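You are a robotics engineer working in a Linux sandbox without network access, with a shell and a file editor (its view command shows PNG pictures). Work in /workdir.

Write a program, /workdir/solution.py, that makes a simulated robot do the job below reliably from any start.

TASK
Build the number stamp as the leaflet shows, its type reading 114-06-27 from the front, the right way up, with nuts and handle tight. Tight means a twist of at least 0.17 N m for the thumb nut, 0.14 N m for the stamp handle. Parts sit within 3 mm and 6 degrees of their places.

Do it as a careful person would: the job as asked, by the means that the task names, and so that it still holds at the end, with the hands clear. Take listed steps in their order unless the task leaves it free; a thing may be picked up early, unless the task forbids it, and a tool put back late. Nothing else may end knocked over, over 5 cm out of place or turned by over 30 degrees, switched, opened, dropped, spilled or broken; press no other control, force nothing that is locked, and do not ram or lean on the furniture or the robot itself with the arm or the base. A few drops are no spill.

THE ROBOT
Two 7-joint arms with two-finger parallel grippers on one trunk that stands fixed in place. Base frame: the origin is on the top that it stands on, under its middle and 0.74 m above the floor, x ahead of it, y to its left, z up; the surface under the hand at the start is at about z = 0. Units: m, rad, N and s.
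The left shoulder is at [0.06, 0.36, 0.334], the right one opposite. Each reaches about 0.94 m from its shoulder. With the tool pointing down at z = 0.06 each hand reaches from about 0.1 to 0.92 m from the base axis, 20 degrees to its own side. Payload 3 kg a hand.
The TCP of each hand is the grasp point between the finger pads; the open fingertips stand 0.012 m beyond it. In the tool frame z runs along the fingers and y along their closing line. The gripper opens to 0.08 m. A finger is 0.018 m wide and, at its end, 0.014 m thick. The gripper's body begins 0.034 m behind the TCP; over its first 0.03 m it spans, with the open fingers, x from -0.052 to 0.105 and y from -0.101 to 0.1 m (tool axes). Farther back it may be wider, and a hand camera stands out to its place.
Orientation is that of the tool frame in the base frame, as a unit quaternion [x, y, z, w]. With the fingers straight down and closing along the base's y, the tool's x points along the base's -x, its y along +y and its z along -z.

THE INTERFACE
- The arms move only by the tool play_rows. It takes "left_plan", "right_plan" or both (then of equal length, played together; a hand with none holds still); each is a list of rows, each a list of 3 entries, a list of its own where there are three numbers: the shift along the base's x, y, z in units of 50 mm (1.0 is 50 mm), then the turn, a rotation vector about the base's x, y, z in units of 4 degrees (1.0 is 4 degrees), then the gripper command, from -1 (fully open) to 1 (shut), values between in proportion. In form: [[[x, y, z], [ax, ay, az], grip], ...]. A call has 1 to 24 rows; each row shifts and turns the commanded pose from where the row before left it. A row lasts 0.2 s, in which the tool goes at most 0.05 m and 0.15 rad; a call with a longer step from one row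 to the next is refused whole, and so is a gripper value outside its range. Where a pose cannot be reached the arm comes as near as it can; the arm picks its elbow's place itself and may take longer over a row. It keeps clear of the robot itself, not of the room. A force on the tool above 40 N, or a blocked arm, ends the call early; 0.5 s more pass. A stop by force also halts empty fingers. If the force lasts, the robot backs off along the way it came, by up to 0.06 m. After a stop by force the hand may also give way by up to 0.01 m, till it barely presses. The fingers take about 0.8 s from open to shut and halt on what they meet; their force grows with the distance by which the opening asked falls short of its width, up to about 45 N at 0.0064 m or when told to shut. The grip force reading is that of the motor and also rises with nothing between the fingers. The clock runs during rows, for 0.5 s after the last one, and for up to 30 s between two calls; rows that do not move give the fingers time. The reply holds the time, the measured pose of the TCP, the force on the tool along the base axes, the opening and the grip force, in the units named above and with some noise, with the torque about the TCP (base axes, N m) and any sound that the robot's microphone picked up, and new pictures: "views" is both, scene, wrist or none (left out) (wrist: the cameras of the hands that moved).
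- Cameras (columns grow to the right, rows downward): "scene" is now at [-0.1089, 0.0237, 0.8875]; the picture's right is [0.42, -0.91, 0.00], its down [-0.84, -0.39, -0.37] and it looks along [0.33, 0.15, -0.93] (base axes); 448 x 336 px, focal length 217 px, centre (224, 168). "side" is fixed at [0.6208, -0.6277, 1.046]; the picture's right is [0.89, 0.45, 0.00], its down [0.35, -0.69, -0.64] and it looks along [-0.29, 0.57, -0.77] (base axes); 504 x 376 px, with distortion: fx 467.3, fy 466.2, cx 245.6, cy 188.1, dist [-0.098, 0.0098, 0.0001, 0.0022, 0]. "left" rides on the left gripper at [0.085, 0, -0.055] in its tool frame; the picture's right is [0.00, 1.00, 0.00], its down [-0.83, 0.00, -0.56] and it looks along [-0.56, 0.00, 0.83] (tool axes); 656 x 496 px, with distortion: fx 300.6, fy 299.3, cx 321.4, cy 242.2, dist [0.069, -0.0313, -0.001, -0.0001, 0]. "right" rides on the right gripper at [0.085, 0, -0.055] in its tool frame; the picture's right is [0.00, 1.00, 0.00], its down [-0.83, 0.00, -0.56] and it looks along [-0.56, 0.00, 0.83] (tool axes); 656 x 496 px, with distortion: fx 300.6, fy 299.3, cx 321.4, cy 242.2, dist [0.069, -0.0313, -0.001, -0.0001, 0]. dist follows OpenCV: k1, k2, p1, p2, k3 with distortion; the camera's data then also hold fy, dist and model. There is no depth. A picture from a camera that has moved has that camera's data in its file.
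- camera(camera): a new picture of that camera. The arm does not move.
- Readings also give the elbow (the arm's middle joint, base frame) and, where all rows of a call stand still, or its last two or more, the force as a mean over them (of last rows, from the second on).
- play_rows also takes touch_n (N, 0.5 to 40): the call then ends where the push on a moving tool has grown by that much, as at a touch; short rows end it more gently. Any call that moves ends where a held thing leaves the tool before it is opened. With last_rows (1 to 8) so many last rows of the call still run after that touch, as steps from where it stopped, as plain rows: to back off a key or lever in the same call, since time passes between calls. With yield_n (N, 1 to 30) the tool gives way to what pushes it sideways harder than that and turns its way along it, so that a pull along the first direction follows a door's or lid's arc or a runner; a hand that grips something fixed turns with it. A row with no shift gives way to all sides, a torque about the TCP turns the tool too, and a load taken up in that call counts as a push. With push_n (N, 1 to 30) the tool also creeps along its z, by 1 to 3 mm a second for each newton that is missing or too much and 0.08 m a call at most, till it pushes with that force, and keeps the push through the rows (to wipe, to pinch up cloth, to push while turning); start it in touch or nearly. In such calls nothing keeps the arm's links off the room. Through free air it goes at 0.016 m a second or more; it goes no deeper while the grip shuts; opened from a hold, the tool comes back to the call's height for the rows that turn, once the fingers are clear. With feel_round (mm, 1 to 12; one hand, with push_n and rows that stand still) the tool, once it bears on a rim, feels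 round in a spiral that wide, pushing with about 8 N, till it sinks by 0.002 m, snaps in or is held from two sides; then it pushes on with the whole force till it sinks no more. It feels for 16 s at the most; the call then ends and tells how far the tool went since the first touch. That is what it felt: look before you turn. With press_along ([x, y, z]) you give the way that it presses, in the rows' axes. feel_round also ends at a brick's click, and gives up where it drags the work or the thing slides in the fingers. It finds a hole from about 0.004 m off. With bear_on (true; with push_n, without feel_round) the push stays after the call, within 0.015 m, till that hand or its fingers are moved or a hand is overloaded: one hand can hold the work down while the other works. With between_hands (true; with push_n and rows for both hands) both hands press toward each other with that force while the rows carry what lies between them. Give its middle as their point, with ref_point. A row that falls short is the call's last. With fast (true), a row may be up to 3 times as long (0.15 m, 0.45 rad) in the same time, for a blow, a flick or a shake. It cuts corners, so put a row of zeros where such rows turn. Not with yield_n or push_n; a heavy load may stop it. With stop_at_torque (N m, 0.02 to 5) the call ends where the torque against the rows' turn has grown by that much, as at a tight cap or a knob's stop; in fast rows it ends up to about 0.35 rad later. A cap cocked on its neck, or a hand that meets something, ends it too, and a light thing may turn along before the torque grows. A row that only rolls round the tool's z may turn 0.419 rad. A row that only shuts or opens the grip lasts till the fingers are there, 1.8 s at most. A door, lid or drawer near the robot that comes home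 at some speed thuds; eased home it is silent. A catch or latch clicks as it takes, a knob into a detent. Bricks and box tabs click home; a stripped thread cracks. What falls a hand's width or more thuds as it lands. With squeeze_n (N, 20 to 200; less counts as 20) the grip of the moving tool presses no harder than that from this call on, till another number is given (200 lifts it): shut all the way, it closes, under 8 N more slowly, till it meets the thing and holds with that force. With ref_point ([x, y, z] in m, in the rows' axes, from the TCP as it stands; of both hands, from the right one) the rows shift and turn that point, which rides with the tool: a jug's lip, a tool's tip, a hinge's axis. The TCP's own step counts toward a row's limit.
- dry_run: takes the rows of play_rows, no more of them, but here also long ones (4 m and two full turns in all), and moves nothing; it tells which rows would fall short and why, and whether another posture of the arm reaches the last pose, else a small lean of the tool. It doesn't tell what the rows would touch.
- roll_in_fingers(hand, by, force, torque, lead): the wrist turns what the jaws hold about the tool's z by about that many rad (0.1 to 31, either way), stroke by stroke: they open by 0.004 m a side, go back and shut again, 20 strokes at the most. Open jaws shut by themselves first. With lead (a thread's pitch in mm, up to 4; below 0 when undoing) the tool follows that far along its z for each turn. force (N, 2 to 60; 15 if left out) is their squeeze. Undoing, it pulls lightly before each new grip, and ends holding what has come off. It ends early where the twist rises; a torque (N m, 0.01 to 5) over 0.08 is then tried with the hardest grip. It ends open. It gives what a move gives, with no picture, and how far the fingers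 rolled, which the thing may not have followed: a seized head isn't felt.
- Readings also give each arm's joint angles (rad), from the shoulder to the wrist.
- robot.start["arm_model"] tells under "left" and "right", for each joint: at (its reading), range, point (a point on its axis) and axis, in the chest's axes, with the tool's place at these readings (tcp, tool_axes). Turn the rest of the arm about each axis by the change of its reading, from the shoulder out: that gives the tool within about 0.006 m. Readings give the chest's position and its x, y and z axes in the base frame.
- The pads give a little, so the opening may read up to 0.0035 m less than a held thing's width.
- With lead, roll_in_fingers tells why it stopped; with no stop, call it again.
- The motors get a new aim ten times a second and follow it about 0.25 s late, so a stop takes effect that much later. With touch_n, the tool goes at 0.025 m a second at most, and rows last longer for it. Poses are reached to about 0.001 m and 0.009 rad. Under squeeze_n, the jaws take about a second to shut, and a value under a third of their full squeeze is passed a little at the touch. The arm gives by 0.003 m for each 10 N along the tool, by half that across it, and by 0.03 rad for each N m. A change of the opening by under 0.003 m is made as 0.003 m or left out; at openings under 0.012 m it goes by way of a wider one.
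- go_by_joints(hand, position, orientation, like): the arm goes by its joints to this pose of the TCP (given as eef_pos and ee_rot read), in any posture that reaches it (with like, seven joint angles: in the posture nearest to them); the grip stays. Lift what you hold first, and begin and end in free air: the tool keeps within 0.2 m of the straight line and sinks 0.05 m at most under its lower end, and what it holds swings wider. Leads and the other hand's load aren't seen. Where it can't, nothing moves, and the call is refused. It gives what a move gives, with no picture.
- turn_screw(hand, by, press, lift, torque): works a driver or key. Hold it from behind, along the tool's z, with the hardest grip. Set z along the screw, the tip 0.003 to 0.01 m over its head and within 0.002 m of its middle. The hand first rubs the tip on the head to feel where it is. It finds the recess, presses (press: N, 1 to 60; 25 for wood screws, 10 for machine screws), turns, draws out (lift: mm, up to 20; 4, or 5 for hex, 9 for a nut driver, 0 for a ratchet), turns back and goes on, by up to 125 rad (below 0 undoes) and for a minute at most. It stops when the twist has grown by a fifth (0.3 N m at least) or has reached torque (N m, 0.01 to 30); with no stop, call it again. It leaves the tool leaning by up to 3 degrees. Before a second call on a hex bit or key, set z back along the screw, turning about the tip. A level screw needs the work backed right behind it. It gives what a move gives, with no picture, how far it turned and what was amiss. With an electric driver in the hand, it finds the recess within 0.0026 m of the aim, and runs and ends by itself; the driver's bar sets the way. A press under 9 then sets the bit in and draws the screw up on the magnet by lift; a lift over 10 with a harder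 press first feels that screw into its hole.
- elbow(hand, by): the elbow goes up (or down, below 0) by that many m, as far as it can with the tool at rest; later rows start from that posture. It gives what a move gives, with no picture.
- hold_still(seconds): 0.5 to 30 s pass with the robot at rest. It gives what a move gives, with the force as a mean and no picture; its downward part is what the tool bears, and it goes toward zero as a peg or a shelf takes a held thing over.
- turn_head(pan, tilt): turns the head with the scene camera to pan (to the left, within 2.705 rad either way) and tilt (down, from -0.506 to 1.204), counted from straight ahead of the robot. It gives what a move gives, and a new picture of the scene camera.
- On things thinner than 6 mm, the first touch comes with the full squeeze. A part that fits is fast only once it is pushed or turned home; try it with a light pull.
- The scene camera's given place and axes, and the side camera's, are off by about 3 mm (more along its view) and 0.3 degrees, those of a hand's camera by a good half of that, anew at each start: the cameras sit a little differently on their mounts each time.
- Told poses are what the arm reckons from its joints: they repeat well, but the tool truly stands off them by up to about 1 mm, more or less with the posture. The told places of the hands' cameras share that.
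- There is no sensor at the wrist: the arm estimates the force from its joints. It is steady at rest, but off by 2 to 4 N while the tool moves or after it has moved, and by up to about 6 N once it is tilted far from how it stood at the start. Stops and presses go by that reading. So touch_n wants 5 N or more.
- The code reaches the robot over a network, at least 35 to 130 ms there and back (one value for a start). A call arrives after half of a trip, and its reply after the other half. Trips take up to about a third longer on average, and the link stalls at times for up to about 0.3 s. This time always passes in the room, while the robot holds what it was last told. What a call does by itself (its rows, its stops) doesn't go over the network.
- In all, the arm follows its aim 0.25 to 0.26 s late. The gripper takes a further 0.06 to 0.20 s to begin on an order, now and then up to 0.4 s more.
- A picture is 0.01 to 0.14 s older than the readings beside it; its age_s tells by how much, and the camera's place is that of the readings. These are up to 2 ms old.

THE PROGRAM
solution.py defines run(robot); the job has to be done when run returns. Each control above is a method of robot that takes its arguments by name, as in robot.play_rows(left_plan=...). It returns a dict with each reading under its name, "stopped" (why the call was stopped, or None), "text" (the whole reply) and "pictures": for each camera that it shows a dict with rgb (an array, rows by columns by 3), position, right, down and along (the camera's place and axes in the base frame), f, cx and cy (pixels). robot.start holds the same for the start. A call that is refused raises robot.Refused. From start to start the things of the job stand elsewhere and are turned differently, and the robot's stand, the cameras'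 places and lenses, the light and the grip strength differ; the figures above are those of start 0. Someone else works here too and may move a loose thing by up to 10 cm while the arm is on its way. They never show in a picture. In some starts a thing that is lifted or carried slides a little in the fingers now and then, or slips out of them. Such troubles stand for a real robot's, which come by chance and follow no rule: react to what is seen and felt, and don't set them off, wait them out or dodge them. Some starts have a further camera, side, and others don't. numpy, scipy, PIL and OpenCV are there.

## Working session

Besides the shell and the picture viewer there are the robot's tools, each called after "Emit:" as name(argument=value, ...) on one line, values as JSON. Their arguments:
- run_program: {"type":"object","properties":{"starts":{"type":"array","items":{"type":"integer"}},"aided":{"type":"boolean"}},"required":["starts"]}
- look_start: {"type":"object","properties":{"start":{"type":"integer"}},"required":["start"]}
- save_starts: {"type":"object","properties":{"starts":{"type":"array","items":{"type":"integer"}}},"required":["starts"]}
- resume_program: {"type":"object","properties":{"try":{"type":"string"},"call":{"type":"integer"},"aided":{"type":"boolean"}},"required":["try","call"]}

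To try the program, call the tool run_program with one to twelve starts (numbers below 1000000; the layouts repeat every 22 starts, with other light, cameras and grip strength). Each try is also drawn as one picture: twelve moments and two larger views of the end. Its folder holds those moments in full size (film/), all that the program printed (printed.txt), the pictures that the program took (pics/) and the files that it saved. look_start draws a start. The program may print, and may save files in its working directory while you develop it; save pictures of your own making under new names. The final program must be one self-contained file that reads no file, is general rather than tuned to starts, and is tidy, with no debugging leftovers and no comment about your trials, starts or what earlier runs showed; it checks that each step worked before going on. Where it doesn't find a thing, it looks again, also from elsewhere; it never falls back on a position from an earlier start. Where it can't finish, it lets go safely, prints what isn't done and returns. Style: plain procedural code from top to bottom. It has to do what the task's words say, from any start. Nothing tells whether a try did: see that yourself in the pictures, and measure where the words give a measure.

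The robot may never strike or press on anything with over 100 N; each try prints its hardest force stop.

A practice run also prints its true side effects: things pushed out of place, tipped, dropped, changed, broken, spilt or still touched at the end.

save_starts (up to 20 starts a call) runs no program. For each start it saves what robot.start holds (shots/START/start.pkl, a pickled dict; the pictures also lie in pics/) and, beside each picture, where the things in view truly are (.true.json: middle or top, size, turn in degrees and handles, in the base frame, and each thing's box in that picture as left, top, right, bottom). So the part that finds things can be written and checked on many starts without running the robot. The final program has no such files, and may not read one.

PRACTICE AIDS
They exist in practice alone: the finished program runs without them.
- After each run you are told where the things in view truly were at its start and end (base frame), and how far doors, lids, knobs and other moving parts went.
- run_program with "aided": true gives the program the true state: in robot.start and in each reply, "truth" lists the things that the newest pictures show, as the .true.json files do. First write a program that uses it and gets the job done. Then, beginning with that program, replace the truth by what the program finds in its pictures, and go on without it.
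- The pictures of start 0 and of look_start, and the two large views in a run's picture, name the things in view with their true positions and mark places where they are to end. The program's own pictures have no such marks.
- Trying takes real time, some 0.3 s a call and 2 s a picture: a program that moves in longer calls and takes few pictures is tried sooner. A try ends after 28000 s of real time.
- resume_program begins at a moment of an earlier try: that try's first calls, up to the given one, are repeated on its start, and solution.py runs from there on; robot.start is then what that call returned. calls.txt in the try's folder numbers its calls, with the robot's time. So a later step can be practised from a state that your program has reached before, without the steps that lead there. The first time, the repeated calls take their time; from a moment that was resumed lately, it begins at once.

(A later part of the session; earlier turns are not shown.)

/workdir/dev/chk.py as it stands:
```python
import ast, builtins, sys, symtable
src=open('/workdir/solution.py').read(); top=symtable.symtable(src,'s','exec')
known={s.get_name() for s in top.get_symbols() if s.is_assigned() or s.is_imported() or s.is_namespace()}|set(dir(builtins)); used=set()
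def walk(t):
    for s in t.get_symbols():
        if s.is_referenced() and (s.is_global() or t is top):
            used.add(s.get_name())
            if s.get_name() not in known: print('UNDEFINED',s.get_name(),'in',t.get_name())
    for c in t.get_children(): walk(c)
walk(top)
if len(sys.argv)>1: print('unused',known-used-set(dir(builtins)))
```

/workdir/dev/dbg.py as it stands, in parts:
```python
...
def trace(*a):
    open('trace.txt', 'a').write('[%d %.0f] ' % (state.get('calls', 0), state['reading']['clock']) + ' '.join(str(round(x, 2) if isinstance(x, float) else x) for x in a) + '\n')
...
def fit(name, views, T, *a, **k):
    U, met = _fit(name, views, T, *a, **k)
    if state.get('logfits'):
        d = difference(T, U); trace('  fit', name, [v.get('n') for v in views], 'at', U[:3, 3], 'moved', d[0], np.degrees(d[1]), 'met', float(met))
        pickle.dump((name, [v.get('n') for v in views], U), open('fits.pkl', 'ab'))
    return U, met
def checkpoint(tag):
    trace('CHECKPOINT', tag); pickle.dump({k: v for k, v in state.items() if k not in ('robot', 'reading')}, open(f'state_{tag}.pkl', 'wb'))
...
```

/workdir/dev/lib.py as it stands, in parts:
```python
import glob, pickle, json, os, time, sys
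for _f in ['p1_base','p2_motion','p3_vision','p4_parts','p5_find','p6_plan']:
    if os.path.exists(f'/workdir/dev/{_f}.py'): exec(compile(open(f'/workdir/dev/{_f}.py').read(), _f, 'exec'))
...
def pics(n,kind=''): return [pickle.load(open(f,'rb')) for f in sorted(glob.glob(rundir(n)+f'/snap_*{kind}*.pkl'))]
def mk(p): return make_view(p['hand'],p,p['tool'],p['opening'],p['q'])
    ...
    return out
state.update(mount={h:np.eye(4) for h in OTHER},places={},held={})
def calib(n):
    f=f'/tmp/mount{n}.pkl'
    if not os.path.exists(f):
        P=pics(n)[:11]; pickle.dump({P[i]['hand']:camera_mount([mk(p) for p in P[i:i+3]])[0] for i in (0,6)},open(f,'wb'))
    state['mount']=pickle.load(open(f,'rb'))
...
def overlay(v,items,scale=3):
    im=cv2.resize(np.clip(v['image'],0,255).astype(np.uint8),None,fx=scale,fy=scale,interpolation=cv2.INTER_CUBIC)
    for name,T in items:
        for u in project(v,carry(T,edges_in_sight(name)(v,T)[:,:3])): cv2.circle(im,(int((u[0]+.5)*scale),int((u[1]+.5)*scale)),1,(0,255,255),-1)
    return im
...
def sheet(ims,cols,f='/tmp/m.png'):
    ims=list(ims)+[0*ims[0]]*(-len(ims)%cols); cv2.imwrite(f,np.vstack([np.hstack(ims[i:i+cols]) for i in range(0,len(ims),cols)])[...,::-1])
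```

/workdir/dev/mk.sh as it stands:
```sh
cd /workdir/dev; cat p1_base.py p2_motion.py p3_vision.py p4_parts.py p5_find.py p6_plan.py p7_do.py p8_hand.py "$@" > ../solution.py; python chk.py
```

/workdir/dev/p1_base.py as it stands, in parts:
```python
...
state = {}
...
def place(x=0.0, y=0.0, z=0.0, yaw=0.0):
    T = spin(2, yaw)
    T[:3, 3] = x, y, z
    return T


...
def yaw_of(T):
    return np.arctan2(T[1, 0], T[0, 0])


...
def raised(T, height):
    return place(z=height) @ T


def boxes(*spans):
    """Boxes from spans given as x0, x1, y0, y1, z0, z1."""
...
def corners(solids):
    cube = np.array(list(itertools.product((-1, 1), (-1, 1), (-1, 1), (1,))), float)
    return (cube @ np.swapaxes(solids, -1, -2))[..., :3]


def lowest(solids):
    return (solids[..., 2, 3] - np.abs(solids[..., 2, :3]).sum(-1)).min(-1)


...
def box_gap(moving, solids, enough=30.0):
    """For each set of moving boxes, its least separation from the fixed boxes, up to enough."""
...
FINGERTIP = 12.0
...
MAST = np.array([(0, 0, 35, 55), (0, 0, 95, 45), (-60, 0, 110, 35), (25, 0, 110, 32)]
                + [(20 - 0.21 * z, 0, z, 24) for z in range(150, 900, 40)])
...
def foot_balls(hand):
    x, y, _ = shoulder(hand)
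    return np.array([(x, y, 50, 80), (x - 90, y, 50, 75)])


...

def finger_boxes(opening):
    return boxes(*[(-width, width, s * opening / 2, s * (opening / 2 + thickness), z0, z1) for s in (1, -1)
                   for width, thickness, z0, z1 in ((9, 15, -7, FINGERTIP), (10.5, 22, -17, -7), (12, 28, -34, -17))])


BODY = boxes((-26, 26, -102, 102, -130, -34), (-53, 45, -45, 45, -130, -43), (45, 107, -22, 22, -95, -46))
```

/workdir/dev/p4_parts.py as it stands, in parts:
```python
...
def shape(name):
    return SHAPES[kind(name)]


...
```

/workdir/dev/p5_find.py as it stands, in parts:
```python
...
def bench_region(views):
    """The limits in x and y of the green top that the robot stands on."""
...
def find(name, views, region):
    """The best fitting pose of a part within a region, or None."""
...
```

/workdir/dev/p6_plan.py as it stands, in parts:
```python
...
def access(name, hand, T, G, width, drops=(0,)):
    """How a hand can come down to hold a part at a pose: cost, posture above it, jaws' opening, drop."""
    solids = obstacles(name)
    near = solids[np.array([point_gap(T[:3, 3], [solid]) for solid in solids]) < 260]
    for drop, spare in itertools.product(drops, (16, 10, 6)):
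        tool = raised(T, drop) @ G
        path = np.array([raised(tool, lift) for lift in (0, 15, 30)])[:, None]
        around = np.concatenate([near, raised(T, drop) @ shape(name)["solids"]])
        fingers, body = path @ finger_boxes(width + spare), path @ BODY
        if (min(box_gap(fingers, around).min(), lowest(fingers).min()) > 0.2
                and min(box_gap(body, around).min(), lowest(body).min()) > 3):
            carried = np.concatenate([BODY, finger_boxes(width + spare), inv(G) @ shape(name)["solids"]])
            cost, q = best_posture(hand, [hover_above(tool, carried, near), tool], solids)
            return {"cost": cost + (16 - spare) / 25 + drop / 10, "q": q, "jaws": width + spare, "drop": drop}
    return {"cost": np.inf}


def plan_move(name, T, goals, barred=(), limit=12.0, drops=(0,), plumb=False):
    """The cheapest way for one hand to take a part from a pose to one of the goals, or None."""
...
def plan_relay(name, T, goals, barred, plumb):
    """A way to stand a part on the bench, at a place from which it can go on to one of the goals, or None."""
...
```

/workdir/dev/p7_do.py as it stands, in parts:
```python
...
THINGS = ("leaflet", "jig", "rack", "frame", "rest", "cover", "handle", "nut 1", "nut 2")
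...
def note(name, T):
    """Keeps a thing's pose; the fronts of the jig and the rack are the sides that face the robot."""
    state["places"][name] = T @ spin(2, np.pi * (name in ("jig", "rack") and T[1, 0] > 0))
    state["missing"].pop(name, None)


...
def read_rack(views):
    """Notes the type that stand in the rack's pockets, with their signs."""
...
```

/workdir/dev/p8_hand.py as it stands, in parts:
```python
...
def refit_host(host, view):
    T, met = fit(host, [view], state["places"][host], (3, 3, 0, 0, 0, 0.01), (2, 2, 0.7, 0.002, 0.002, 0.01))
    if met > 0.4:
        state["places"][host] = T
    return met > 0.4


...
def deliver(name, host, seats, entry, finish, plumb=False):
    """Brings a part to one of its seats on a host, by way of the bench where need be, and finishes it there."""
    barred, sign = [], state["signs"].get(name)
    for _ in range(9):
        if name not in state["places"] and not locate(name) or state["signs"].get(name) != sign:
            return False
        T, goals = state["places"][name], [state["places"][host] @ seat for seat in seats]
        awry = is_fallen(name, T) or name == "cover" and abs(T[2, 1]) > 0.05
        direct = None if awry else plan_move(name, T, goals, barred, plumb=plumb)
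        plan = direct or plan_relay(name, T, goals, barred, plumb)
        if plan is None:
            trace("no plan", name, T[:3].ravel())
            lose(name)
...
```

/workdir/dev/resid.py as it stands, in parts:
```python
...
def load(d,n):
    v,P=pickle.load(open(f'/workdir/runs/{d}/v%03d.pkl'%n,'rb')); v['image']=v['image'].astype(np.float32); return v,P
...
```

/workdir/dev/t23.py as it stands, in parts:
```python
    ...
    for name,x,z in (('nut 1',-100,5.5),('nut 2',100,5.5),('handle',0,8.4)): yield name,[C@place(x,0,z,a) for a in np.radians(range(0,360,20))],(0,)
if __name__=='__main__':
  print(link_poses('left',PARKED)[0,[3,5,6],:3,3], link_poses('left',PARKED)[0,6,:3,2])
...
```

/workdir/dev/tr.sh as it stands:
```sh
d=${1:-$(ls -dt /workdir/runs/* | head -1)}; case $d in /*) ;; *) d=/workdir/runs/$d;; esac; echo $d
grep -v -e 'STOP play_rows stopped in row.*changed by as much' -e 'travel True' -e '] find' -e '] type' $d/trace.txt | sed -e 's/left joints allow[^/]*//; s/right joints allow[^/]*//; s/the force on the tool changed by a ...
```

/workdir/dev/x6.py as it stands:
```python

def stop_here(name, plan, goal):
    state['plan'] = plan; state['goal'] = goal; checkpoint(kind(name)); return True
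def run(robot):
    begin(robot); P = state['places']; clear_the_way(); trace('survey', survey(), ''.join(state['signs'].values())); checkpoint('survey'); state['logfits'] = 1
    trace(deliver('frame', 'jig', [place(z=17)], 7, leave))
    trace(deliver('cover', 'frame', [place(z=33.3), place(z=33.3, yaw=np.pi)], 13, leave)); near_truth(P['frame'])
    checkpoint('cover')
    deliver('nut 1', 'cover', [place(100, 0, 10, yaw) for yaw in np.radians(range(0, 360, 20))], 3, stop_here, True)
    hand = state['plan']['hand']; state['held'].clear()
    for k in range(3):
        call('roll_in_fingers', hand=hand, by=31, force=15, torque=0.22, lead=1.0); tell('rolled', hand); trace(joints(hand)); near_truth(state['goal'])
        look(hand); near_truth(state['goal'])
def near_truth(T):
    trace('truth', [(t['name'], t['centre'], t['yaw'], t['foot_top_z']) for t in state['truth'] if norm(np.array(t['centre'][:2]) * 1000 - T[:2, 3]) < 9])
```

View /tmp/m.png

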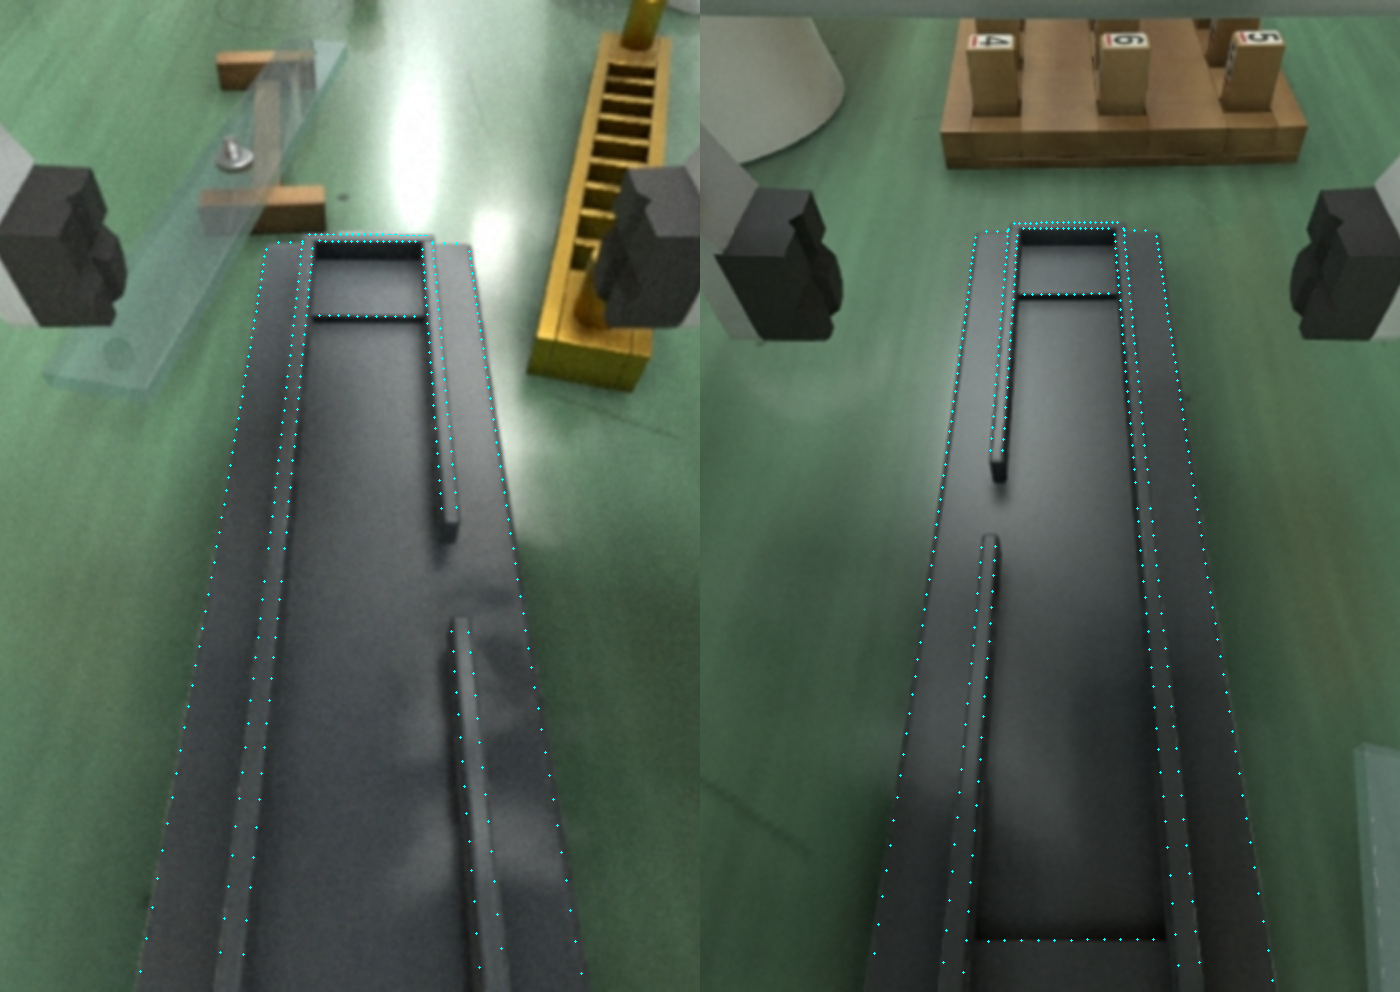

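```bash
cd /workdir/dev && cat > t29.py <<'E'
from resid import *
d='018_start2'
J=place(245,100,0,-np.pi/2)
for n in list(range(36,48))+[55,56,57]:
    v,P=load(d,n); state['places']={'jig':J}
    T,met=fit('frame',[v],raised(J,17),(4,4,0,0,0,.01),(3,3,3,0,0,.01)); state['places']['frame']=T
    U,m2=fit('jig',[v],J,(4,4,0,0,0,.01),(3,3,3,0,0,.01))
    print(n,v['hand'],'frame',T[:3,3],round(met,2),'jig',U[:3,3],round(m2,2),v['tool'][:3,3],np.degrees(yaw_of(v['tool'])).round())
E
python t29.py; sed -n 117,130p ../runs/018_start2/calls.txt; ls ../runs/018_start2/pics | sed -n 70,80p; cat ../runs/018_start2/pics/$(ls ../runs/018_start2/pics | grep json | sed -n 36p)
```

```text
36 left frame [245.09 100.09  16.97] 0.89 jig [245.6  100.01  -0.63] 0.78 [344.4 101.  151.6] 180.0
37 left frame [244.66 100.82  16.8 ] 0.94 jig [244.62  98.88   0.61] 0.82 [280.4 193.7 151.9] -111.0
38 left frame [244.56  99.72  17.2 ] 0.95 jig [244.57  99.39   0.58] 0.86 [280.2   8.8 151.9] 111.0
39 left frame [244.69 100.61  16.91] 0.91 jig [244.69 100.05  -3.27] 0.83 [343.2  90.8 151.4] -180.0
40 left frame [244.65 100.79  16.68] 0.93 jig [244.6   99.28   0.34] 0.81 [279.5 183.3 151.5] -111.0
41 left frame [244.5   99.75  17.08] 0.92 jig [244.52  99.71   1.32] 0.87 [279.7  -1.9 151.5] 111.0
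42 left frame [244.96 100.36  17.38] 0.9 jig [244.78  99.11  -3.46] 0.85 [344.1  85.5 152.4] -180.0
43 left frame [244.75 100.52  17.05] 0.93 jig [244.72  99.17   0.37] 0.84 [281.  178.6 151.6] -111.0
44 left frame [244.5   99.58  17.08] 0.92 jig [244.54  99.26   1.62] 0.88 [280.5  -6.5 151.9] 111.0
45 left frame [244.8  100.14  17.  ] 0.91 jig [244.73 101.27  -3.25] 0.84 [344.9 114.9 151.5] -180.0
46 left frame [244.46 100.69  16.83] 0.96 jig [244.47  97.9    1.09] 0.82 [281.3 207.6 151.8] -111.0
47 left frame [244.22  99.83  17.47] 0.94 jig [244.23  99.44   0.65] 0.84 [281.7  22.2 152.2] 111.0
55 left frame [244.76 100.27  17.31] 0.91 jig [244.44 102.14  -3.96] 0.86 [344.7 113.  151.5] 180.0
56 left frame [244.44 100.74  16.78] 0.95 jig [244.44  98.06   0.87] 0.8 [280.6 205.2 151.9] -111.0
57 left frame [244.42  99.69  17.15] 0.92 jig [244.41  99.44   0.44] 0.86 [281.1  19.6 151.7] 111.0
117 188.4 s camera
118 189.9 s go_by_joints
119 192.7 s go_by_joints
120 195.9 s go_by_joints
121 197.2 s play_rows
122 197.3 s camera
123 199.5 s go_by_joints
124 203.2 s go_by_joints
125 203.3 s camera
126 205.1 s go_by_joints
127 208.3 s go_by_joints
128 208.4 s camera
129 239.9 s go_by_joints
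130 240.0 s camera
123_right.png
126_right.json
126_right.png
130_right.json
130_right.png
132_right.json
132_right.png
139_right.json
139_right.png
145_left.json
145_left.png
{"position": [0.2455, 0.0154, 0.1078], "right": [-1.0, -0.0014, -0.0007], "down": [-0.0015, 0.8251, 0.565], "along": [-0.0002, 0.565, -0.8251], "f": 300.6, "cx": 321.4, "cy": 242.2, "fy": 299.3, "dist": [0.069, -0.0313, -0.001, -0.0001, 0], "model": "radial", "age_s": 0.12}
```

```bash
cd /workdir/dev && python - <<'E'
s=open('p8_hand.py').read()
s=s.replace('''    T, met = fit(host, [view], state["places"][host], (3, 3, 0, 0, 0, 0.01), (2, 2, 0.7, 0.002, 0.002, 0.01))''','''    T, met = fit(host, [view], state["places"][host], (3, 3, 0, 0, 0, 0.01), (2, 2, 0.3 * (host == "frame"), 0, 0, 0.01))''')
open('p8_hand.py','w').write(s)
s=open('x6.py').read()
s=s.replace("    trace(deliver('frame', 'jig', [place(z=17)], 7, leave))","    assert deliver('frame', 'jig', [place(z=17)], 7, leave); checkpoint('frame')")
s=s.replace("deliver('nut 1', 'cover', [place(100, 0, 10, yaw)","deliver('nut 1', 'frame', [place(100, 0, 44, yaw)")
open('x6.py','w').write(s)
s=open('p8_hand.py').read()
s=s.replace("    for _ in range(9):\n        if name not in","    for _ in range(state.get('tries', 9)):\n        if name not in")
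open('p8_hand.py','w').write(s)
E
sed -i "s/begin(robot); P = state\['places'\];/begin(robot); P = state['places']; state['tries'] = 2;/" x6.py; sh mk.sh dbg.py x6.py
```

```text
(no output)
```

Emit:
run_program(starts=[2], aided=true)

```text
start 2: the program ran to its end; ended at 382 s after 169 calls; force stops 3, the hardest at 40 N; side effects: none; picture: runs/019_start2/film.png
truly, at the start (base frame, m): stamp frame middle [0.142, -0.084, 0.023], turned -106.0 degrees; number type middle [0.268, 0.413, 0.023], turned -89.0 degrees; number type middle [0.324, 0.368, 0.023], turned -89.0 degrees; number type middle [0.213, 0.32, 0.023], turned -89.0 degrees; dash type middle [0.323, 0.46, 0.023], turned -89.0 degrees; number type middle [0.211, 0.458, 0.023], turned -89.0 degrees; number type middle [0.269, 0.321, 0.023], turned -89.0 degrees; dash type middle [0.213, 0.366, 0.023], turned -89.0 degrees; number type middle [0.324, 0.414, 0.023], turned -89.0 degrees; number type middle [0.267, 0.459, 0.023], turned -89.0 degrees; stamp cover middle [0.294, -0.071, 0.02], turned -102.0 degrees; thumb nut middle [0.399, -0.074, 0.008], turned -82.0 degrees; thumb nut middle [0.489, -0.128, 0.008], turned -87.0 degrees; stamp handle middle [0.248, -0.327, 0.018], turned 42.0 degrees; stamp leaflet middle [0.559, 0.206, 0.133], turned -100.0 degrees; spare type middle [0.268, 0.367, 0.023], turned -89.0 degrees
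truly, at the end (base frame, m): stamp frame middle [0.238, 0.1, 0.04], turned -90.0 degrees; number type middle [0.268, 0.413, 0.023], turned -89.0 degrees; number type middle [0.324, 0.368, 0.023], turned -89.0 degrees; number type middle [0.213, 0.32, 0.023], turned -89.0 degrees; dash type middle [0.323, 0.46, 0.023], turned -89.0 degrees; number type middle [0.211, 0.458, 0.023], turned -89.0 degrees; number type middle [0.269, 0.321, 0.023], turned -89.0 degrees; dash type middle [0.213, 0.366, 0.023], turned -89.0 degrees; number type middle [0.324, 0.414, 0.023], turned -89.0 degrees; number type middle [0.267, 0.459, 0.023], turned -89.0 degrees; stamp cover middle [0.244, 0.101, 0.059], turned 90.0 degrees; thumb nut middle [0.244, 0.0, 0.065], turned 3.0 degrees; thumb nut middle [0.489, -0.128, 0.008], turned -87.0 degrees; stamp handle middle [0.248, -0.327, 0.018], turned 42.0 degrees; cover rest middle [0.289, -0.121, 0.006], turned -85.0 degrees; spare type middle [0.325, 0.322, 0.023], turned -89.0 degrees
```

```bash
cd /workdir/dev && sh tr.sh | cut -c1-520
```

```text
/workdir/runs/019_start2
[13 16] mount left [-0.46 -1.32 2.04] 0.99070615
[28 30] mount right [1.59 -0.32 -2.2] 0.99425864
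[38 51] survey None 03-47186-215
[38 51] CHECKPOINT survey
[38 51] ===== frame None direct left 1.02 [-1. 0. 0. 25. 0. 1. 0. 0. -0. 0. -1. 14.] 48 48 [149.06 -86.15 0.]
[40 55] fit jig [16] at [245.25 99.66 0.] moved [-0.14 -0.44 0.] [0. 0. -0.22] met 0.74
[43 59] fit frame [17] at [148.62 -87.12 0.] moved [-0.44 -0.97 0.] [0. 0. -0.01] met 0.86
[43 59] colour frame 0.35
[45 61] fit frame [18] at [148.7 -87.06 0.] moved [0.08 0.06 0.] [0. 0. -0.1] met 0.83
[45 61] colour frame 0.39
[47 64] at grasp [-0.1 0.46 0.5] [-0.02 0.41 0.32]
[52 69] fit frame [19] at [245.73 99.92 67.31] moved [0.21 0.16 0.28] [-0.17 -0.34 0.06] met 0.81
[52 69] fit frame [19] at [245.79 100.09 67.5] moved [0.26 0.33 0.47] [-0.03 -0.42 0.] met 0.82
[54 72] fit frame [20] at [245.42 99.88 30.52] moved [0.12 0.2 0.19] [0.19 -0.24 -0.03] met 0.88
[56 74] down [245. 74.7 36.6] F [-1.4 3.4 8.3] M [-0.29, -0.06, 0.2] open 32.0 grip 28.9 | / stopped in row 4 (left hand): TOUCH
[56 74] err [-0.12 -0.01 5.57] [0.14 -0.17 -0.1]
[58 75] fit frame [21] at [244.92 99.54 30.88] moved [-0.01 -0.03 -0.01] [-0.24 -0.17 0.08] met 0.85
[58 75] fit frame [21] at [244.92 99.54 30.88] moved [-0.01 -0.03 -0.01] [-0.24 -0.17 0.08] met 0.84
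[60 76] fit frame [22] at [245.35 99.79 31.04] moved [0.01 0.03 0.01] [0.01 -0.04 -0.01] met 0.86
[62 78] down [244.9 74.6 38.5] F [0.7 -0.2 -1.3] M [0.0, -0.15, 0.04] open 32.0 grip 29.2 | / stopped in row 3 (left hand): TOUCH
[62 78] err [-0.24 -0.06 7.57] [0.15 -0.15 -0.19]
[63 78] STOP play_rows stopped in row 4 (left hand): the force on the tool passed its limit at 40 N (the readings are from after the stop); the commanded pose is now the measured one
[63 80] felt [245. 74.7 36.8] F [1.3 0.7 -2.3] M [-0.41, -0.2, 0.14] open 32.0 grip 28.6 | / stops so far: 1, the hardest at 40 N / stopped in row 4 (left hand): the force on the tool passed its limit at 40 N (the readings are from after the stop); the commanded pose is now the measured one
[63 80] err [-0.14 0.04 5.87]
[65 81] fit frame [23] at [244.83 99.58 30.95] moved [-0.07 -0.05 -0.17] [-0.36 0.07 0.13] met 0.87
[67 82] fit frame [24] at [244.51 99.45 30.9] moved [-0. -0.02 -0.02] [-0.03 0.06 -0.] met 0.87
[69 84] down [245.4 75. 38.3] F [0.3 0.2 -1.9] M [-0.08, -0.19, 0.0] open 32.0 grip 29.0 | / stops so far: 1, the hardest at 40 N / stopped in row 3 (left hand): TOUCH
[69 84] err [0.28 0.36 7.35] [-0.24 -0.02 -0.07]
[70 84] STOP play_rows stopped in row 5 (left hand): the force on the tool passed its limit at 40 N (the readings are from after the stop); the commanded pose is now the measured one
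[70 90] felt [245.1 74.2 37.] F [1. 3. 0.6] M [-0.46, -0.08, -0.05] open 32.0 grip 29.1 | / the left tool went since the first touch: [-0.0002, -0.0009, 0.0002] / stops so far: 2, the hardest at 40 N / stopped in row 5 (left hand): the force on the tool passed its limit at 40 N (the readings are from after the stop); the commanded pose is now the measured one
[70 90] err [-0.02 -0.44 6.05]
[72 92] fit frame [25] at [244.72 99. 30.31] moved [-0.13 -0.16 -0.49] [-1.2 0.15 0.23] met 0.87
[74 92] fit frame [26] at [245.36 99.82 31.72] moved [-0.01 -0.01 0.01] [-0. 0.04 0.] met 0.88
[76 95] down [244.6 74.6 36.9] F [0.5 -0.4 -1.1] M [-0.16, -0.11, 0.09] open 32.0 grip 28.5 | / stops so far: 2, the hardest at 40 N / stopped in row 4 (left hand): TOUCH
[76 95] err [-0.52 0.09 5.99] [0.1 -0.24 0.14]
[77 95] STOP play_rows stopped in row 5 (left hand): the force on the tool passed its limit at 40 N (the readings are from after the stop); the commanded pose is now the measured one
[77 98] felt [245.4 73.8 37.3] F [0.8 0. -3.] M [-0.13, -0.05, 0.07] open 32.0 grip 29.2 | / the left tool went since the first touch: [0.0006, -0.001, 0.0002] / stops so far: 3, the hardest at 40 N / stopped in row 5 (left hand): the force on the tool passed its limit at 40 N (the readings are from after the stop); the commanded pose is now the measured one
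[77 98] err [0.28 -0.71 6.39]
[81 103] fit frame [27] at [400.05 -259.96 69.34] moved [-0.1 -0.13 -0.19] [-0.49 0.14 -0.05] met 0.83
[81 103] fit frame [27] at [400.05 -259.97 69.32] moved [-0.1 -0.15 -0.2] [-0.51 0.15 -0.05] met 0.83
[85 111] ===== frame None direct right 0.71 [1. -0. -0. 0. -0. -1. 0. 0. -0. 0. -1. 19.5] 48 48 [400.56 -260.43 0.]
[90 120] fit jig [28] at [244.79 100.4 0.] moved [-0.46 0.73 0.] [0. 0. 0.51] met 0.78
[93 125] fit frame [29] at [400.89 -259.44 0.] moved [0.32 1. 0.] [0. 0. 0.03] met 0.95
[93 125] colour frame 0.47
[95 127] fit frame [30] at [400.77 -259.36 0.] moved [-0.11 0.08 0.] [0. 0. 0.01] met 0.88
[95 127] colour frame 0.4
[97 129] at grasp [-0.17 -0.24 0.2] [0.08 0.08 -0.49]
[102 136] fit frame [31] at [244.87 100.27 66.76] moved [-0.02 0.03 0.06] [0.15 -0.02 -0.08] met 0.81
[102 136] fit frame [31] at [244.87 100.27 66.77] moved [-0.02 0.03 0.07] [0.16 -0.02 -0.08] met 0.81
[104 138] fit frame [32] at [245.44 100.77 31.18] moved [0.09 -0.02 0.02] [-0.01 -0.33 -0.] met 0.86
[106 141] down [244.6 100.2 37.1] F [-1.2 0.7 0.] M [-0.01, -0.07, 0.1] open 32.0 grip 28.7 | / stops so far: 3, the hardest at 40 N / stopped in row 6 (right hand): TOUCH
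[106 141] err [-0.27 0. 0.48] [0.15 -0.02 -0.22]
[109 144] fit frame [33] at [244.55 100.8 17.11] moved [-0.24 0.4 0.11] [0.15 0.14 -0.12] met 0.93
[109 144] colour frame 0.35
[109 144] seated frame True [-0.24 0.4 0.11] [0.15 0.14 -0.12] 0.93
[109 144] CHECKPOINT frame
[109 144] ===== cover None direct right 0.6 [1. -0. -0. -25. -0. -1. 0. 0. -0. 0. -1. 7.] 46 46 [293.87 -70.57 12.]
[111 145] fit frame [34] at [244.91 100.6 17.25] moved [0.36 -0.2 0.25] [-0. -0. -0.01] met 0.95
[115 149] fit cover [35] at [293.8 -69.64 12.] moved [-0.08 0.93 0.] [0. 0. 0.3] met 0.8
[117 151] fit cover [36] at [294.35 -69.63 12.] moved [0.55 0.01 0.] [0. 0. -0.06] met 0.8
[119 153] at grasp [0.11 -0.01 7.2] [0.02 0.16 0.18]
[120 155] ===== cover None direct right 0.83 [-1. 0. 0. 0. 0. 1. 0. 0. -0. 0. -1. 12.5] 46 46 [294.35 -69.63 12.]
[123 158] fit frame [37] at [244.69 100.55 17.11] moved [-0.23 -0.05 -0.14] [0. 0. 0.] met 0.94
[127 165] fit cover [38] at [293.87 -71.49 12.] moved [-0.48 -1.86 0.] [0. 0. -0.04] met 0.82
[129 168] fit cover [39] at [293.85 -71.4 12.] moved [-0.02 0.08 0.] [0. 0. -0.03] met 0.87
[131 170] at grasp [0.05 -0.1 0.2] [0.31 -0.2 -0.]
[137 180] fit cover [40] at [244.93 101.23 79.33] moved [-0.42 0.91 -0.97] [-0.76 -0.03 -0.29] met 0.64
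[137 180] fit cover [40] at [245.34 100.4 76.94] moved [-0. 0.08 -3.36] [0.19 0.04 -0.01] met 0.89
[137 180] fit frame [40] at [244.77 100.47 16.94] moved [0.08 -0.08 -0.17] [-0. 0. 0.02] met 0.84
[139 181] fit cover [41] at [244.35 100.35 70.83] moved [0.01 -0.05 -0.01] [0.02 0.02 -0.01] met 0.9
[139 181] fit frame [41] at [244.83 100.76 17.08] moved [0.06 0.3 0.14] [-0. -0. 0.01] met 0.84
[141 184] down [245.3 101.7 67.3] F [0.7 0.1 2.] M [-0.04, -0.06, 0.22] open 28.8 grip 28.9 | / stops so far: 3, the hardest at 40 N / stopped in row 9 (right hand): TOUCH
[141 184] err [0.36 0.75 1.05] [-0. -0.12 -0.31]
[144 187] fit cover [42] at [245.12 101.34 51.5] moved [0.21 0.67 1.12] [-0.03 -0.33 -0.27] met 0.81
[144 187] seated cover True [0.21 0.67 1.12] [-0.03 -0.33 -0.27] 0.81
[144 187] True
[144 187] truth [('stamp frame', [0.238, 0.1, 0.04], -90.0, [0.017, 0.063]), ('stamp cover', [0.245, 0.1, 0.059], 90.0, [0.051, 0.066])]
[144 187] CHECKPOINT cover
[144 187] ===== nut 1 None direct left 0.36 [-1. 0. 0. 0. 0. 1. 0. 0. -0. 0. -1. 14.5] 39 39 [399.25 -74.19 0.]
[150 197] fit nut 1 [43] at [399.1 -74.54 0.] moved [-0.15 -0.35 0.] [0. 0. 0.] met 0.78
[150 197] colour nut 1 0.36
[152 199] fit nut 1 [44] at [399.97 -74.52 0.] moved [0.88 0.02 0.] [0. 0. 0.] met 0.62
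[152 199] colour nut 1 0.13
[154 201] at grasp [-0.57 -0.08 -0.3] [-0.11 0. -0.11]
[159 208] fit nut 1 [45] at [245.45 -0.03 91.58] moved [0.06 -0.6 -0.12] [0.91 0.02 -0.01] met 0.95
[159 208] fit frame [45] at [244.7 99.6 17.26] moved [-0.12 -1.16 0.19] [0. -0. -0.15] met 0.81
[161 209] fit nut 1 [46] at [244.84 -0.84 70.18] moved [-0.03 -0.28 -0.21] [0.32 -0.01 -0.] met 0.95
[161 209] fit frame [46] at [244.7 99.63 17.28] moved [0. 0.02 0.01] [0. 0. 0.07] met 0.76
[163 212] down [244.6 1.4 76.1] F [0.1 -0.3 -1.] M [0.08, -0.12, 0.07] open 22.0 grip 28.9 | / stops so far: 3, the hardest at 40 N / stopped in row 4 (left hand): TOUCH
[163 212] err [-0.33 0.27 0.59] [-0.22 -0.09 -0.1]
[163 212] CHECKPOINT nut
[164 273] rolled [245.3 1. 73.2] F [-0.3 0.5 1.1] M [-0.1, -0.16, -0.26] open 35.2 grip 0.1 | stops so far: 3, the hardest at 40 N / fingers rolled: 19.373 / strokes: 7
[164 273] [-0.21 0.52 1.11 2.62 -1.04 0.52 -3.44]
[164 273] truth [('thumb nut', [0.245, 0.0, 0.067], 164.0, [0.059, 0.074])]
[165 273] truth [('thumb nut', [0.245, 0.0, 0.067], 164.0, [0.059, 0.074])]
[166 343] rolled [244.7 0.7 70.] F [1.1 1.2 0.8] M [0.02, -0.03, 0.12] open 35.2 grip 0.1 | stops so far: 3, the hardest at 40 N / fingers rolled: 15.83 / strokes: 7
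[166 343] [-0.21 0.55 1.11 2.6 -1.08 0.55 -3.05]
[166 343] truth [('thumb nut', [0.245, 0.0, 0.065], 5.0, [0.057, 0.072])]
[167 343] truth [('thumb nut', [0.245, 0.0, 0.065], 5.0, [0.057, 0.072])]
[168 343] STOP roll_in_fingers the twist at the wrist rose to the torque asked for
[168 382] rolled [244.9 0.3 72.8] F [1.1 1.5 0.5] M [-0.06, 0.09, -0.04] open 35.2 grip 0.1 | stops so far: 3, the hardest at 40 N / fingers rolled: 5.201 / strokes: 4 / stopped: the twist at the wrist rose to the torque asked for
[168 382] [0.12 0.31 0.83 2.65 -0.7 0.36 -1.31]
[168 382] truth [('thumb nut', [0.244, 0.0, 0.065], 3.0, [0.057, 0.072])]
[169 382] truth [('thumb nut', [0.244, 0.0, 0.065], 3.0, [0.057, 0.072])]
```

```bash
cd /workdir/dev && python - <<'E'
from resid import *
d='019_start2'
v,P=load(d,36); print({k:(T[:3,3].round(),np.degrees(yaw_of(T)).round()) for k,T in P.items() if 'type' not in k})
state['places']=P
a=overlay(v,[(k,P[k]) for k in ('rest','cover') if k in P],2)[::-1,::-1][:700,300:1000]
v,P=load(d,40); b=overlay(v,[],4)[::-1,::-1][200:900,960:1660]
v,P=load(d,46); c=overlay(v,[],4)[::-1,::-1][300:1000,960:1660]
sheet([a,b,c],3)
E
```

```text
{'leaflet': (array([560., 205.,   0.]), np.float64(-100.0)), 'jig': (array([245., 100.,   0.]), np.float64(-90.0)), 'rack': (array([268., 390.,   0.]), np.float64(-89.0)), 'rest': (array([ 289., -121.,    0.]), np.float64(-85.0)), 'cover': (array([294., -70.,  12.]), np.float64(-102.0)), 'handle': (array([ 248., -327.,    0.]), np.float64(0.0)), 'nut 1': (array([399., -74.,   0.]), np.float64(0.0)), 'nut 2': (array([ 489., -128.,    0.]), np.float64(0.0)), 'frame': (array([245., 101.,  17.]), np.float64(-90.0))}
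```

View /tmp/m.png

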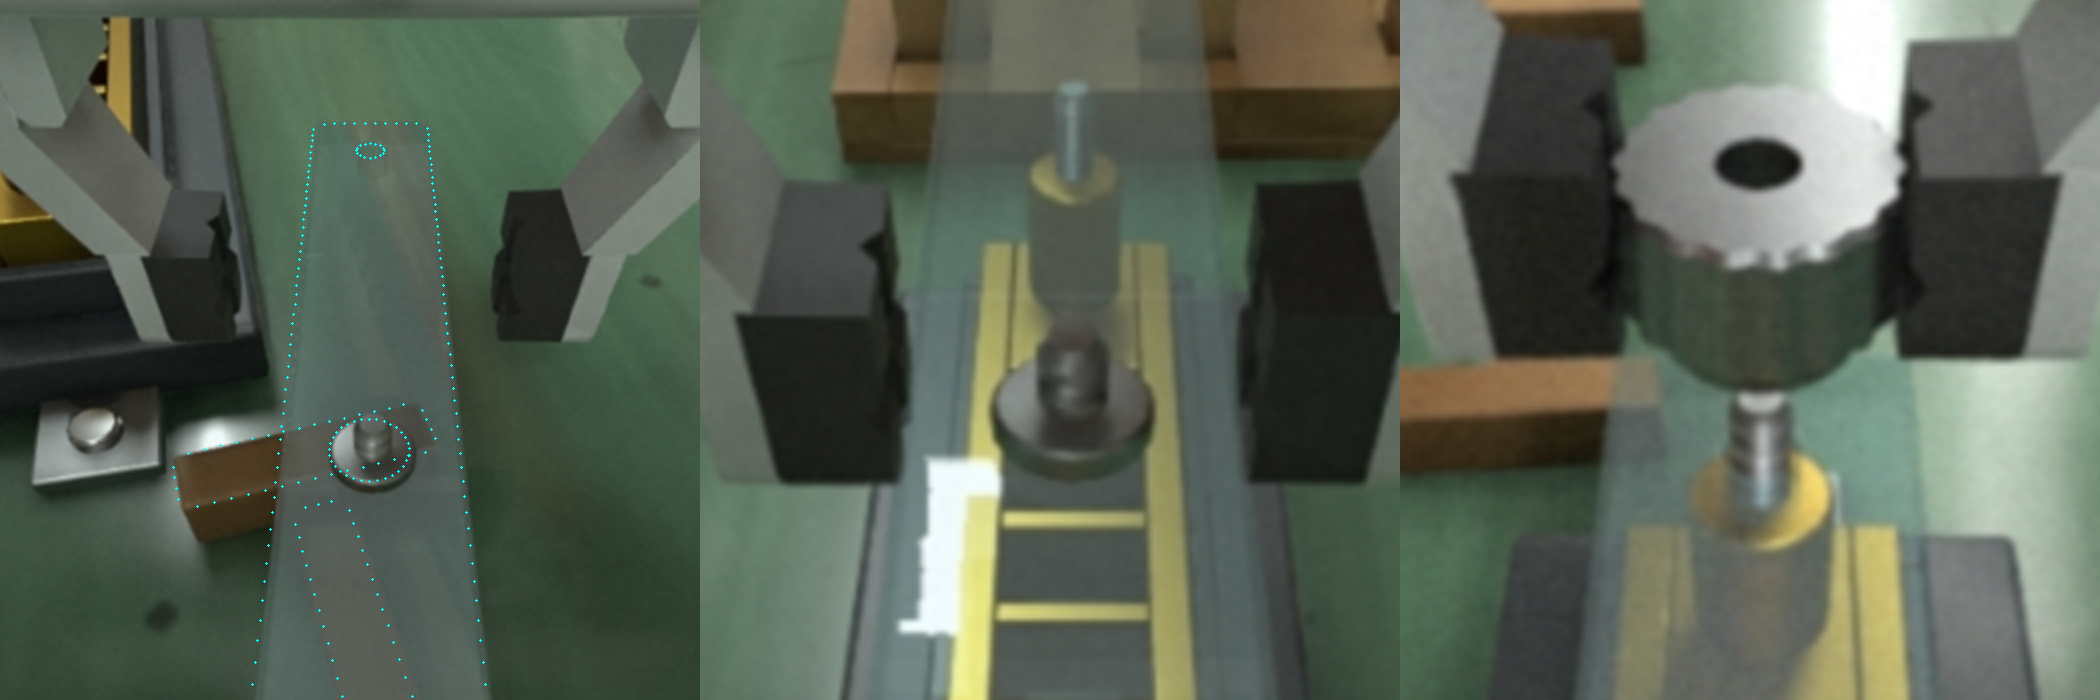

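```bash
cd /workdir/dev && python - <<'E'
s=open('p1_base.py').read()
a=s.index('def finger_boxes'); b=s.index('BODY =')
s=s[:a]+'''def finger_boxes(opening, stroke=0.0, margin=0.0):
    """The room that the fingers take from an opening on to one that is wider by the stroke."""
    return boxes(*[(-width - margin, width + margin, s * opening / 2, s * ((opening + stroke) / 2 + thickness + margin), z0, z1)
                   for s in (1, -1)
                   for width, thickness, z0, z1 in ((9, 15, -7, FINGERTIP), (10.5, 22, -17, -7), (12, 28, -34, -17))])


'''+s[b:]
open('p1_base.py','w').write(s)
s=open('p6_plan.py').read()
a=s.index('    for drop, spare in'); b=s.index('            carried = np')
s=s[:a]+'''    for drop, (spare, margin) in itertools.product(drops, ((16, 3), (10, 1.5), (6, 1))):
        tool = raised(T, drop) @ G
        path = np.array([raised(tool, lift) for lift in (0, 15, 30)])[:, None]
        fingers, body = path @ finger_boxes(width, spare, margin), path @ BODY
        if (box_gap(fingers, near).min() > 0.2 and lowest(tool @ finger_boxes(width, spare)) > 0.2 and lowest(body).min() > 3
                and box_gap(body, np.concatenate([near, raised(T, drop) @ shape(name)["solids"]])).min() > 3
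                and box_gap(G @ finger_boxes(width + spare), shape(name)["solids"]) > 0.2):
'''+s[b:]
s=s.replace('(16 - spare) / 25','(16 - spare) / 15')
open('p6_plan.py','w').write(s)
s=open('lib.py').read()
s=s.replace("'p6_plan']","'p6_plan','p7_do','p8_hand']").replace("places={},held={})","places={},held={},missing={},signs={})")
open('lib.py','w').write(s)
E
cat t19.py; ls /tmp/places*.pkl | wc -l
```

```text
from lib import *
out={}
for n in map(int,sys.argv[1:]) if sys.argv[1:] else range(22):
    calib(n); state['places']={}; V=[mk(p) for p in pics(n,'survey')]; t=truth(n); s=''; t0=time.time()
    state['bench']=bench_region(V)
    for name in ['leaflet','jig','rack','frame','rest','cover','handle','nut 1','nut 2']:
        T=find(name,V,state['bench']); k=kind(name)
        us=[u for kk,v in t.items() if kk.split()[-1]==k for u in v]
        s+='|'+name[:2]+' %.2f %.2f/%.2f'%(state['log'][name][0],sum(state['log'][name][:2]),state['log'][name][2])
        if T is None: s+=' NONE'; continue
        state['places'][name]=T
        if us:
            U=min([true_pose(u,k) for u in us],key=lambda U:norm((U-T)[:2,3])); s+=' %.1f'%norm((U-T)[:2,3])
            if k=='frame' and U[:3,0]@T[:3,0]<0: s+=' FLIP'
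        if k=='cover': s+=' z%.0f r%.0f p%.0f'%(T[2,3],np.degrees(np.arcsin(T[2,1])),np.degrees(np.arcsin(T[2,0])))
    print(n,s,'%.0fs'%(time.time()-t0))
    pickle.dump((state['places'],state['bench']),open(f'/tmp/places{n}.pkl','wb'))
22
```

```bash
cd /workdir/dev && cat > t30.py <<'E'
from lib import *
def d(p): 
    if p is None: return 'NONE'
    G=p['G']; return '%s%.1f x%.0f t%.0f j%.0f/%.0f'%(p['hand'][0],p['cost'],G[0,3],np.degrees(np.arccos(-G[2,2].clip(-1,1))),p['take']['jaws']-p['width'],p['put']['jaws']-p['width'])
for n in map(int,sys.argv[1:]):
    t0=time.time(); calib(n); state['places']={}; V=[mk(p) for p in pics(n,'survey')]; state['bench']=bench_region(V); state['out of rack']=set(); state['signs']={}
    for name in THINGS:
        T=find(name,V,state['bench'])
        if T is not None: note(name,T)
        else: print(n,'missing',name)
    read_rack(V); P=state['places']; pickle.dump((P,state['bench'],state['signs']),open(f'/tmp/places{n}.pkl','wb'))
    C=P['cover']; out=[f'{n} cz%.0f r%.0f p%.0f'%(C[2,3],np.degrees(np.arcsin(C[2,1])),np.degrees(np.arcsin(C[2,0])))]
    def go(name,goals,plumb=False,quiet=False):
        T=P[name]; awry=name=='cover' and abs(T[2,1])>0.05
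        p=None if awry else plan_move(name,T,goals,plumb=plumb); s=d(p)
        if p is None: p=plan_relay(name,T,goals,(),plumb); s='RELAY '+d(p)
        if not quiet or 'RELAY' in s or p['cost']>3.2: out.append(name[:2]+name[5:]+' '+s)
        P[name]=goals[0]
    F=raised(P['jig'],17); go('frame',[F]); free=dict(state['signs'])
    for i,ch in enumerate('114-06-27'):
        name=[k for k,s in free.items() if s==ch][0]; del free[name]; go(name,[F@place(18*(i-4),0,-2)],quiet=True)
    go('cover',[F@place(z=34),F@place(z=34,yaw=np.pi)])
    for name,x,z in (('nut 1',-100,45),('nut 2',100,45),('handle',0,48)): go(name,[F@place(x,0,z,y) for y in np.radians(range(0,360,20))],True)
    print(' | '.join(out),'%.0fs'%(time.time()-t0),flush=True)
E
(OMP_NUM_THREADS=1 python t30.py 0 1 2 3 4 5 6 7 8 9 10 > /tmp/a.txt 2>&1 &) ; OMP_NUM_THREADS=1 timeout 560 python t30.py 11 12 13 14 15 16 17 18 19 20 21 > /tmp/b.txt 2>&1; sleep 10; cat /tmp/a.txt /tmp/b.txt | sed 's/ j16\/16//g; s/ x0//g; s/ t0//g'
```

```text
0 cz11 r1 p5 | fr r1.3 | ty10 l3.9 t10 j16/10 | ty3 l4.7 t10 j16/10 | ty2 RELAY l3.5 t20 | ty0 l4.6 t10 j16/10 | ty4 l3.2 j16/10 | co r0.7 | nu r3.1 | nu r0.4 | hae r0.6 37s
1 cz0 r0 p0 | fr l1.8 | ty10 l3.6 t10 j16/10 | ty3 l4.1 t10 j16/10 | ty2 l4.4 j16/10 | ty0 l4.2 t10 j16/10 | co r1.6 x50 | nu r2.8 | nu RELAY r2.2 t20 | hae r1.8 28s
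2 cz12 r0 p0 | fr l1.1 x25 | ty3 RELAY l4.1 t10 | ty2 RELAY l4.3 t10 | ty0 l4.4 t10 j16/10 | ty7 l3.7 t10 j16/10 | co r0.8 | nu r0.6 | nu r0.4 | hae l1.7 28s
3 cz12 r-25 p-1 | fr RELAY r8.4 x100 t30 | ty3 l3.9 t10 j16/10 | ty2 RELAY l2.9 t10 | ty0 RELAY l3.9 t10 | co RELAY r2.5 x25 t10 | nu r0.3 | nu l1.1 | hae r1.1 40s
4 cz0 r0 p0 | fr r3.5 x-50 t10 | ty0 RELAY r2.1 t10 | ty4 r3.6 j16/10 | co l0.8 x-25 | nu r0.7 | nu l0.8 | hae r2.1 24s
5 cz12 r0 p0 | fr r2.5 | ty3 RELAY l2.6 t10 | ty2 l3.4 t20 j16/10 | ty4 r3.4 t10 j16/10 | co r2.2 t10 | nu r1.5 | nu l1.2 | hae r1.8 36s
6 cz0 r0 p0 | fr l1.5 | ty10 l3.3 t10 j16/10 | ty3 l3.9 t10 j16/10 | ty2 l3.5 j16/10 | co r1.1 x-25 | nu r2.8 | nu r0.4 | hae r0.6 26s
7 cz0 r0 p0 | fr r1.1 | ty0 RELAY r1.8 t20 | ty4 RELAY r1.4 t10 | co l0.6 | nu l0.4 | nu RELAY l1.3 t10 | hae l0.8 26s
8 cz12 r0 p0 | fr r4.7 x-75 t10 | co r1.4 | nu r0.6 | nu l0.5 | hae l0.7 21s
9 cz0 r0 p0 | fr l1.3 | co l1.7 t10 | nu r0.6 | nu l0.4 | hae r0.6 19s
10 cz0 r0 p0 | fr l0.5 | ty0 l3.7 t10 j16/10 | co l1.0 x-25 | nu r0.3 | nu l0.6 | hae l0.6 16s
11 cz12 r0 p0 | fr l2.5 x50 t10 | ty0 RELAY l5.6 t20 | ty4 l3.8 t10 j16/10 | co l0.8 | nu r0.4 | nu l0.5 | hae l0.7 23s
12 cz0 r0 p0 | fr l1.3 | ty3 l3.9 t10 j16/10 | ty2 l3.8 t10 j16/10 | co r0.6 | nu r0.6 | nu l0.3 | hae l1.3 18s
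13 cz0 r0 p0 | fr r1.6 x-25 | co RELAY NONE | nu l0.6 | nu RELAY l1.1 t10 | hae r1.9 77s
14 cz12 r0 p0 | fr l1.7 x25 t10 | ty2 l3.5 j16/10 | ty0 l4.5 t10 j16/10 | co l1.0 | nu r0.6 | nu l0.3 | hae r0.3 21s
15 cz4 r18 p0 | fr r0.7 | ty8 RELAY l0.8 t10 | co RELAY NONE | nu r0.3 | nu l0.7 | hae r1.5 79s
16 cz0 r0 p0 | fr r2.4 t10 | ty0 RELAY r2.2 t20 | co r0.4 | nu r0.9 | nu l0.4 | hae l1.3 25s
17 cz7 r13 p-2 | fr l0.5 | ty3 RELAY l2.8 t10 | ty2 RELAY l4.4 t10 | ty0 RELAY l4.3 t10 | co RELAY l1.0 x-25 | nu r0.3 | nu l0.5 | hae l0.7 44s
18 cz0 r0 p0 | fr l1.2 | ty3 RELAY l4.0 t10 | ty2 l5.4 t20 j16/10 | ty0 l4.1 t10 j16/10 | ty7 l3.5 j16/10 | co l1.3 x25 | nu r0.6 | nu l0.3 | hae l3.3 27s
19 cz12 r0 p0 | fr l1.3 x25 t10 | ty3 l6.8 t10 j16/10 | ty2 RELAY l4.0 t10 | ty0 l6.8 t30 j16/10 | co l1.6 x-25 t10 | nu r0.3 | nu l0.4 | hae l0.5 24s
20 cz0 r0 p0 | fr l1.3 x25 | ty0 l3.8 t10 j16/10 | co r0.5 | nu RELAY l1.5 t10 j6/16 | nu RELAY l2.3 t10 | hae r0.4 22s
21 cz12 r0 p0 | fr r2.8 t10 | ty3 RELAY l4.1 t10 | ty2 RELAY l4.5 t10 | ty0 l4.3 t10 j16/10 | ty7 l3.3 j16/10 | co r2.0 | nu r1.3 | nu l0.3 | hae l0.8 41s
```

```bash
cd /workdir/dev && cat > top.py <<'E'
from lib import *
def topview(P,s=1.0,title=''):
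    im=np.full((int(620*s),int(1100*s),3),235,np.uint8)
    px=lambda p:np.int32(np.stack([(550-p[...,1])*s,(590-p[...,0])*s],-1))
    for b in [MAST[0],MAST[2],MAST[3],*foot_balls('left'),*foot_balls('right')]: cv2.circle(im,tuple(map(int,px(b[:2]))),int(b[3]*s),(150,150,150),1)
    for k,T in P.items():
        for c in corners(T@shape(k)['solids']): cv2.polylines(im,[cv2.convexHull(px(c))],True,{'cover':(0,150,255),'frame':(200,150,0),'handle':(255,0,0)}.get(k,(0,0,0)),1)
    cv2.putText(im,title,(5,20),0,.7,(0,0,255),2); return im
if __name__=='__main__':
    sheet([topview(pickle.load(open(f'/tmp/places{n}.pkl','rb'))[0],.7,n) for n in sys.argv[1:]],2)
E
python top.py 3 8 13 15 4 19
```

```text
(no output)
```

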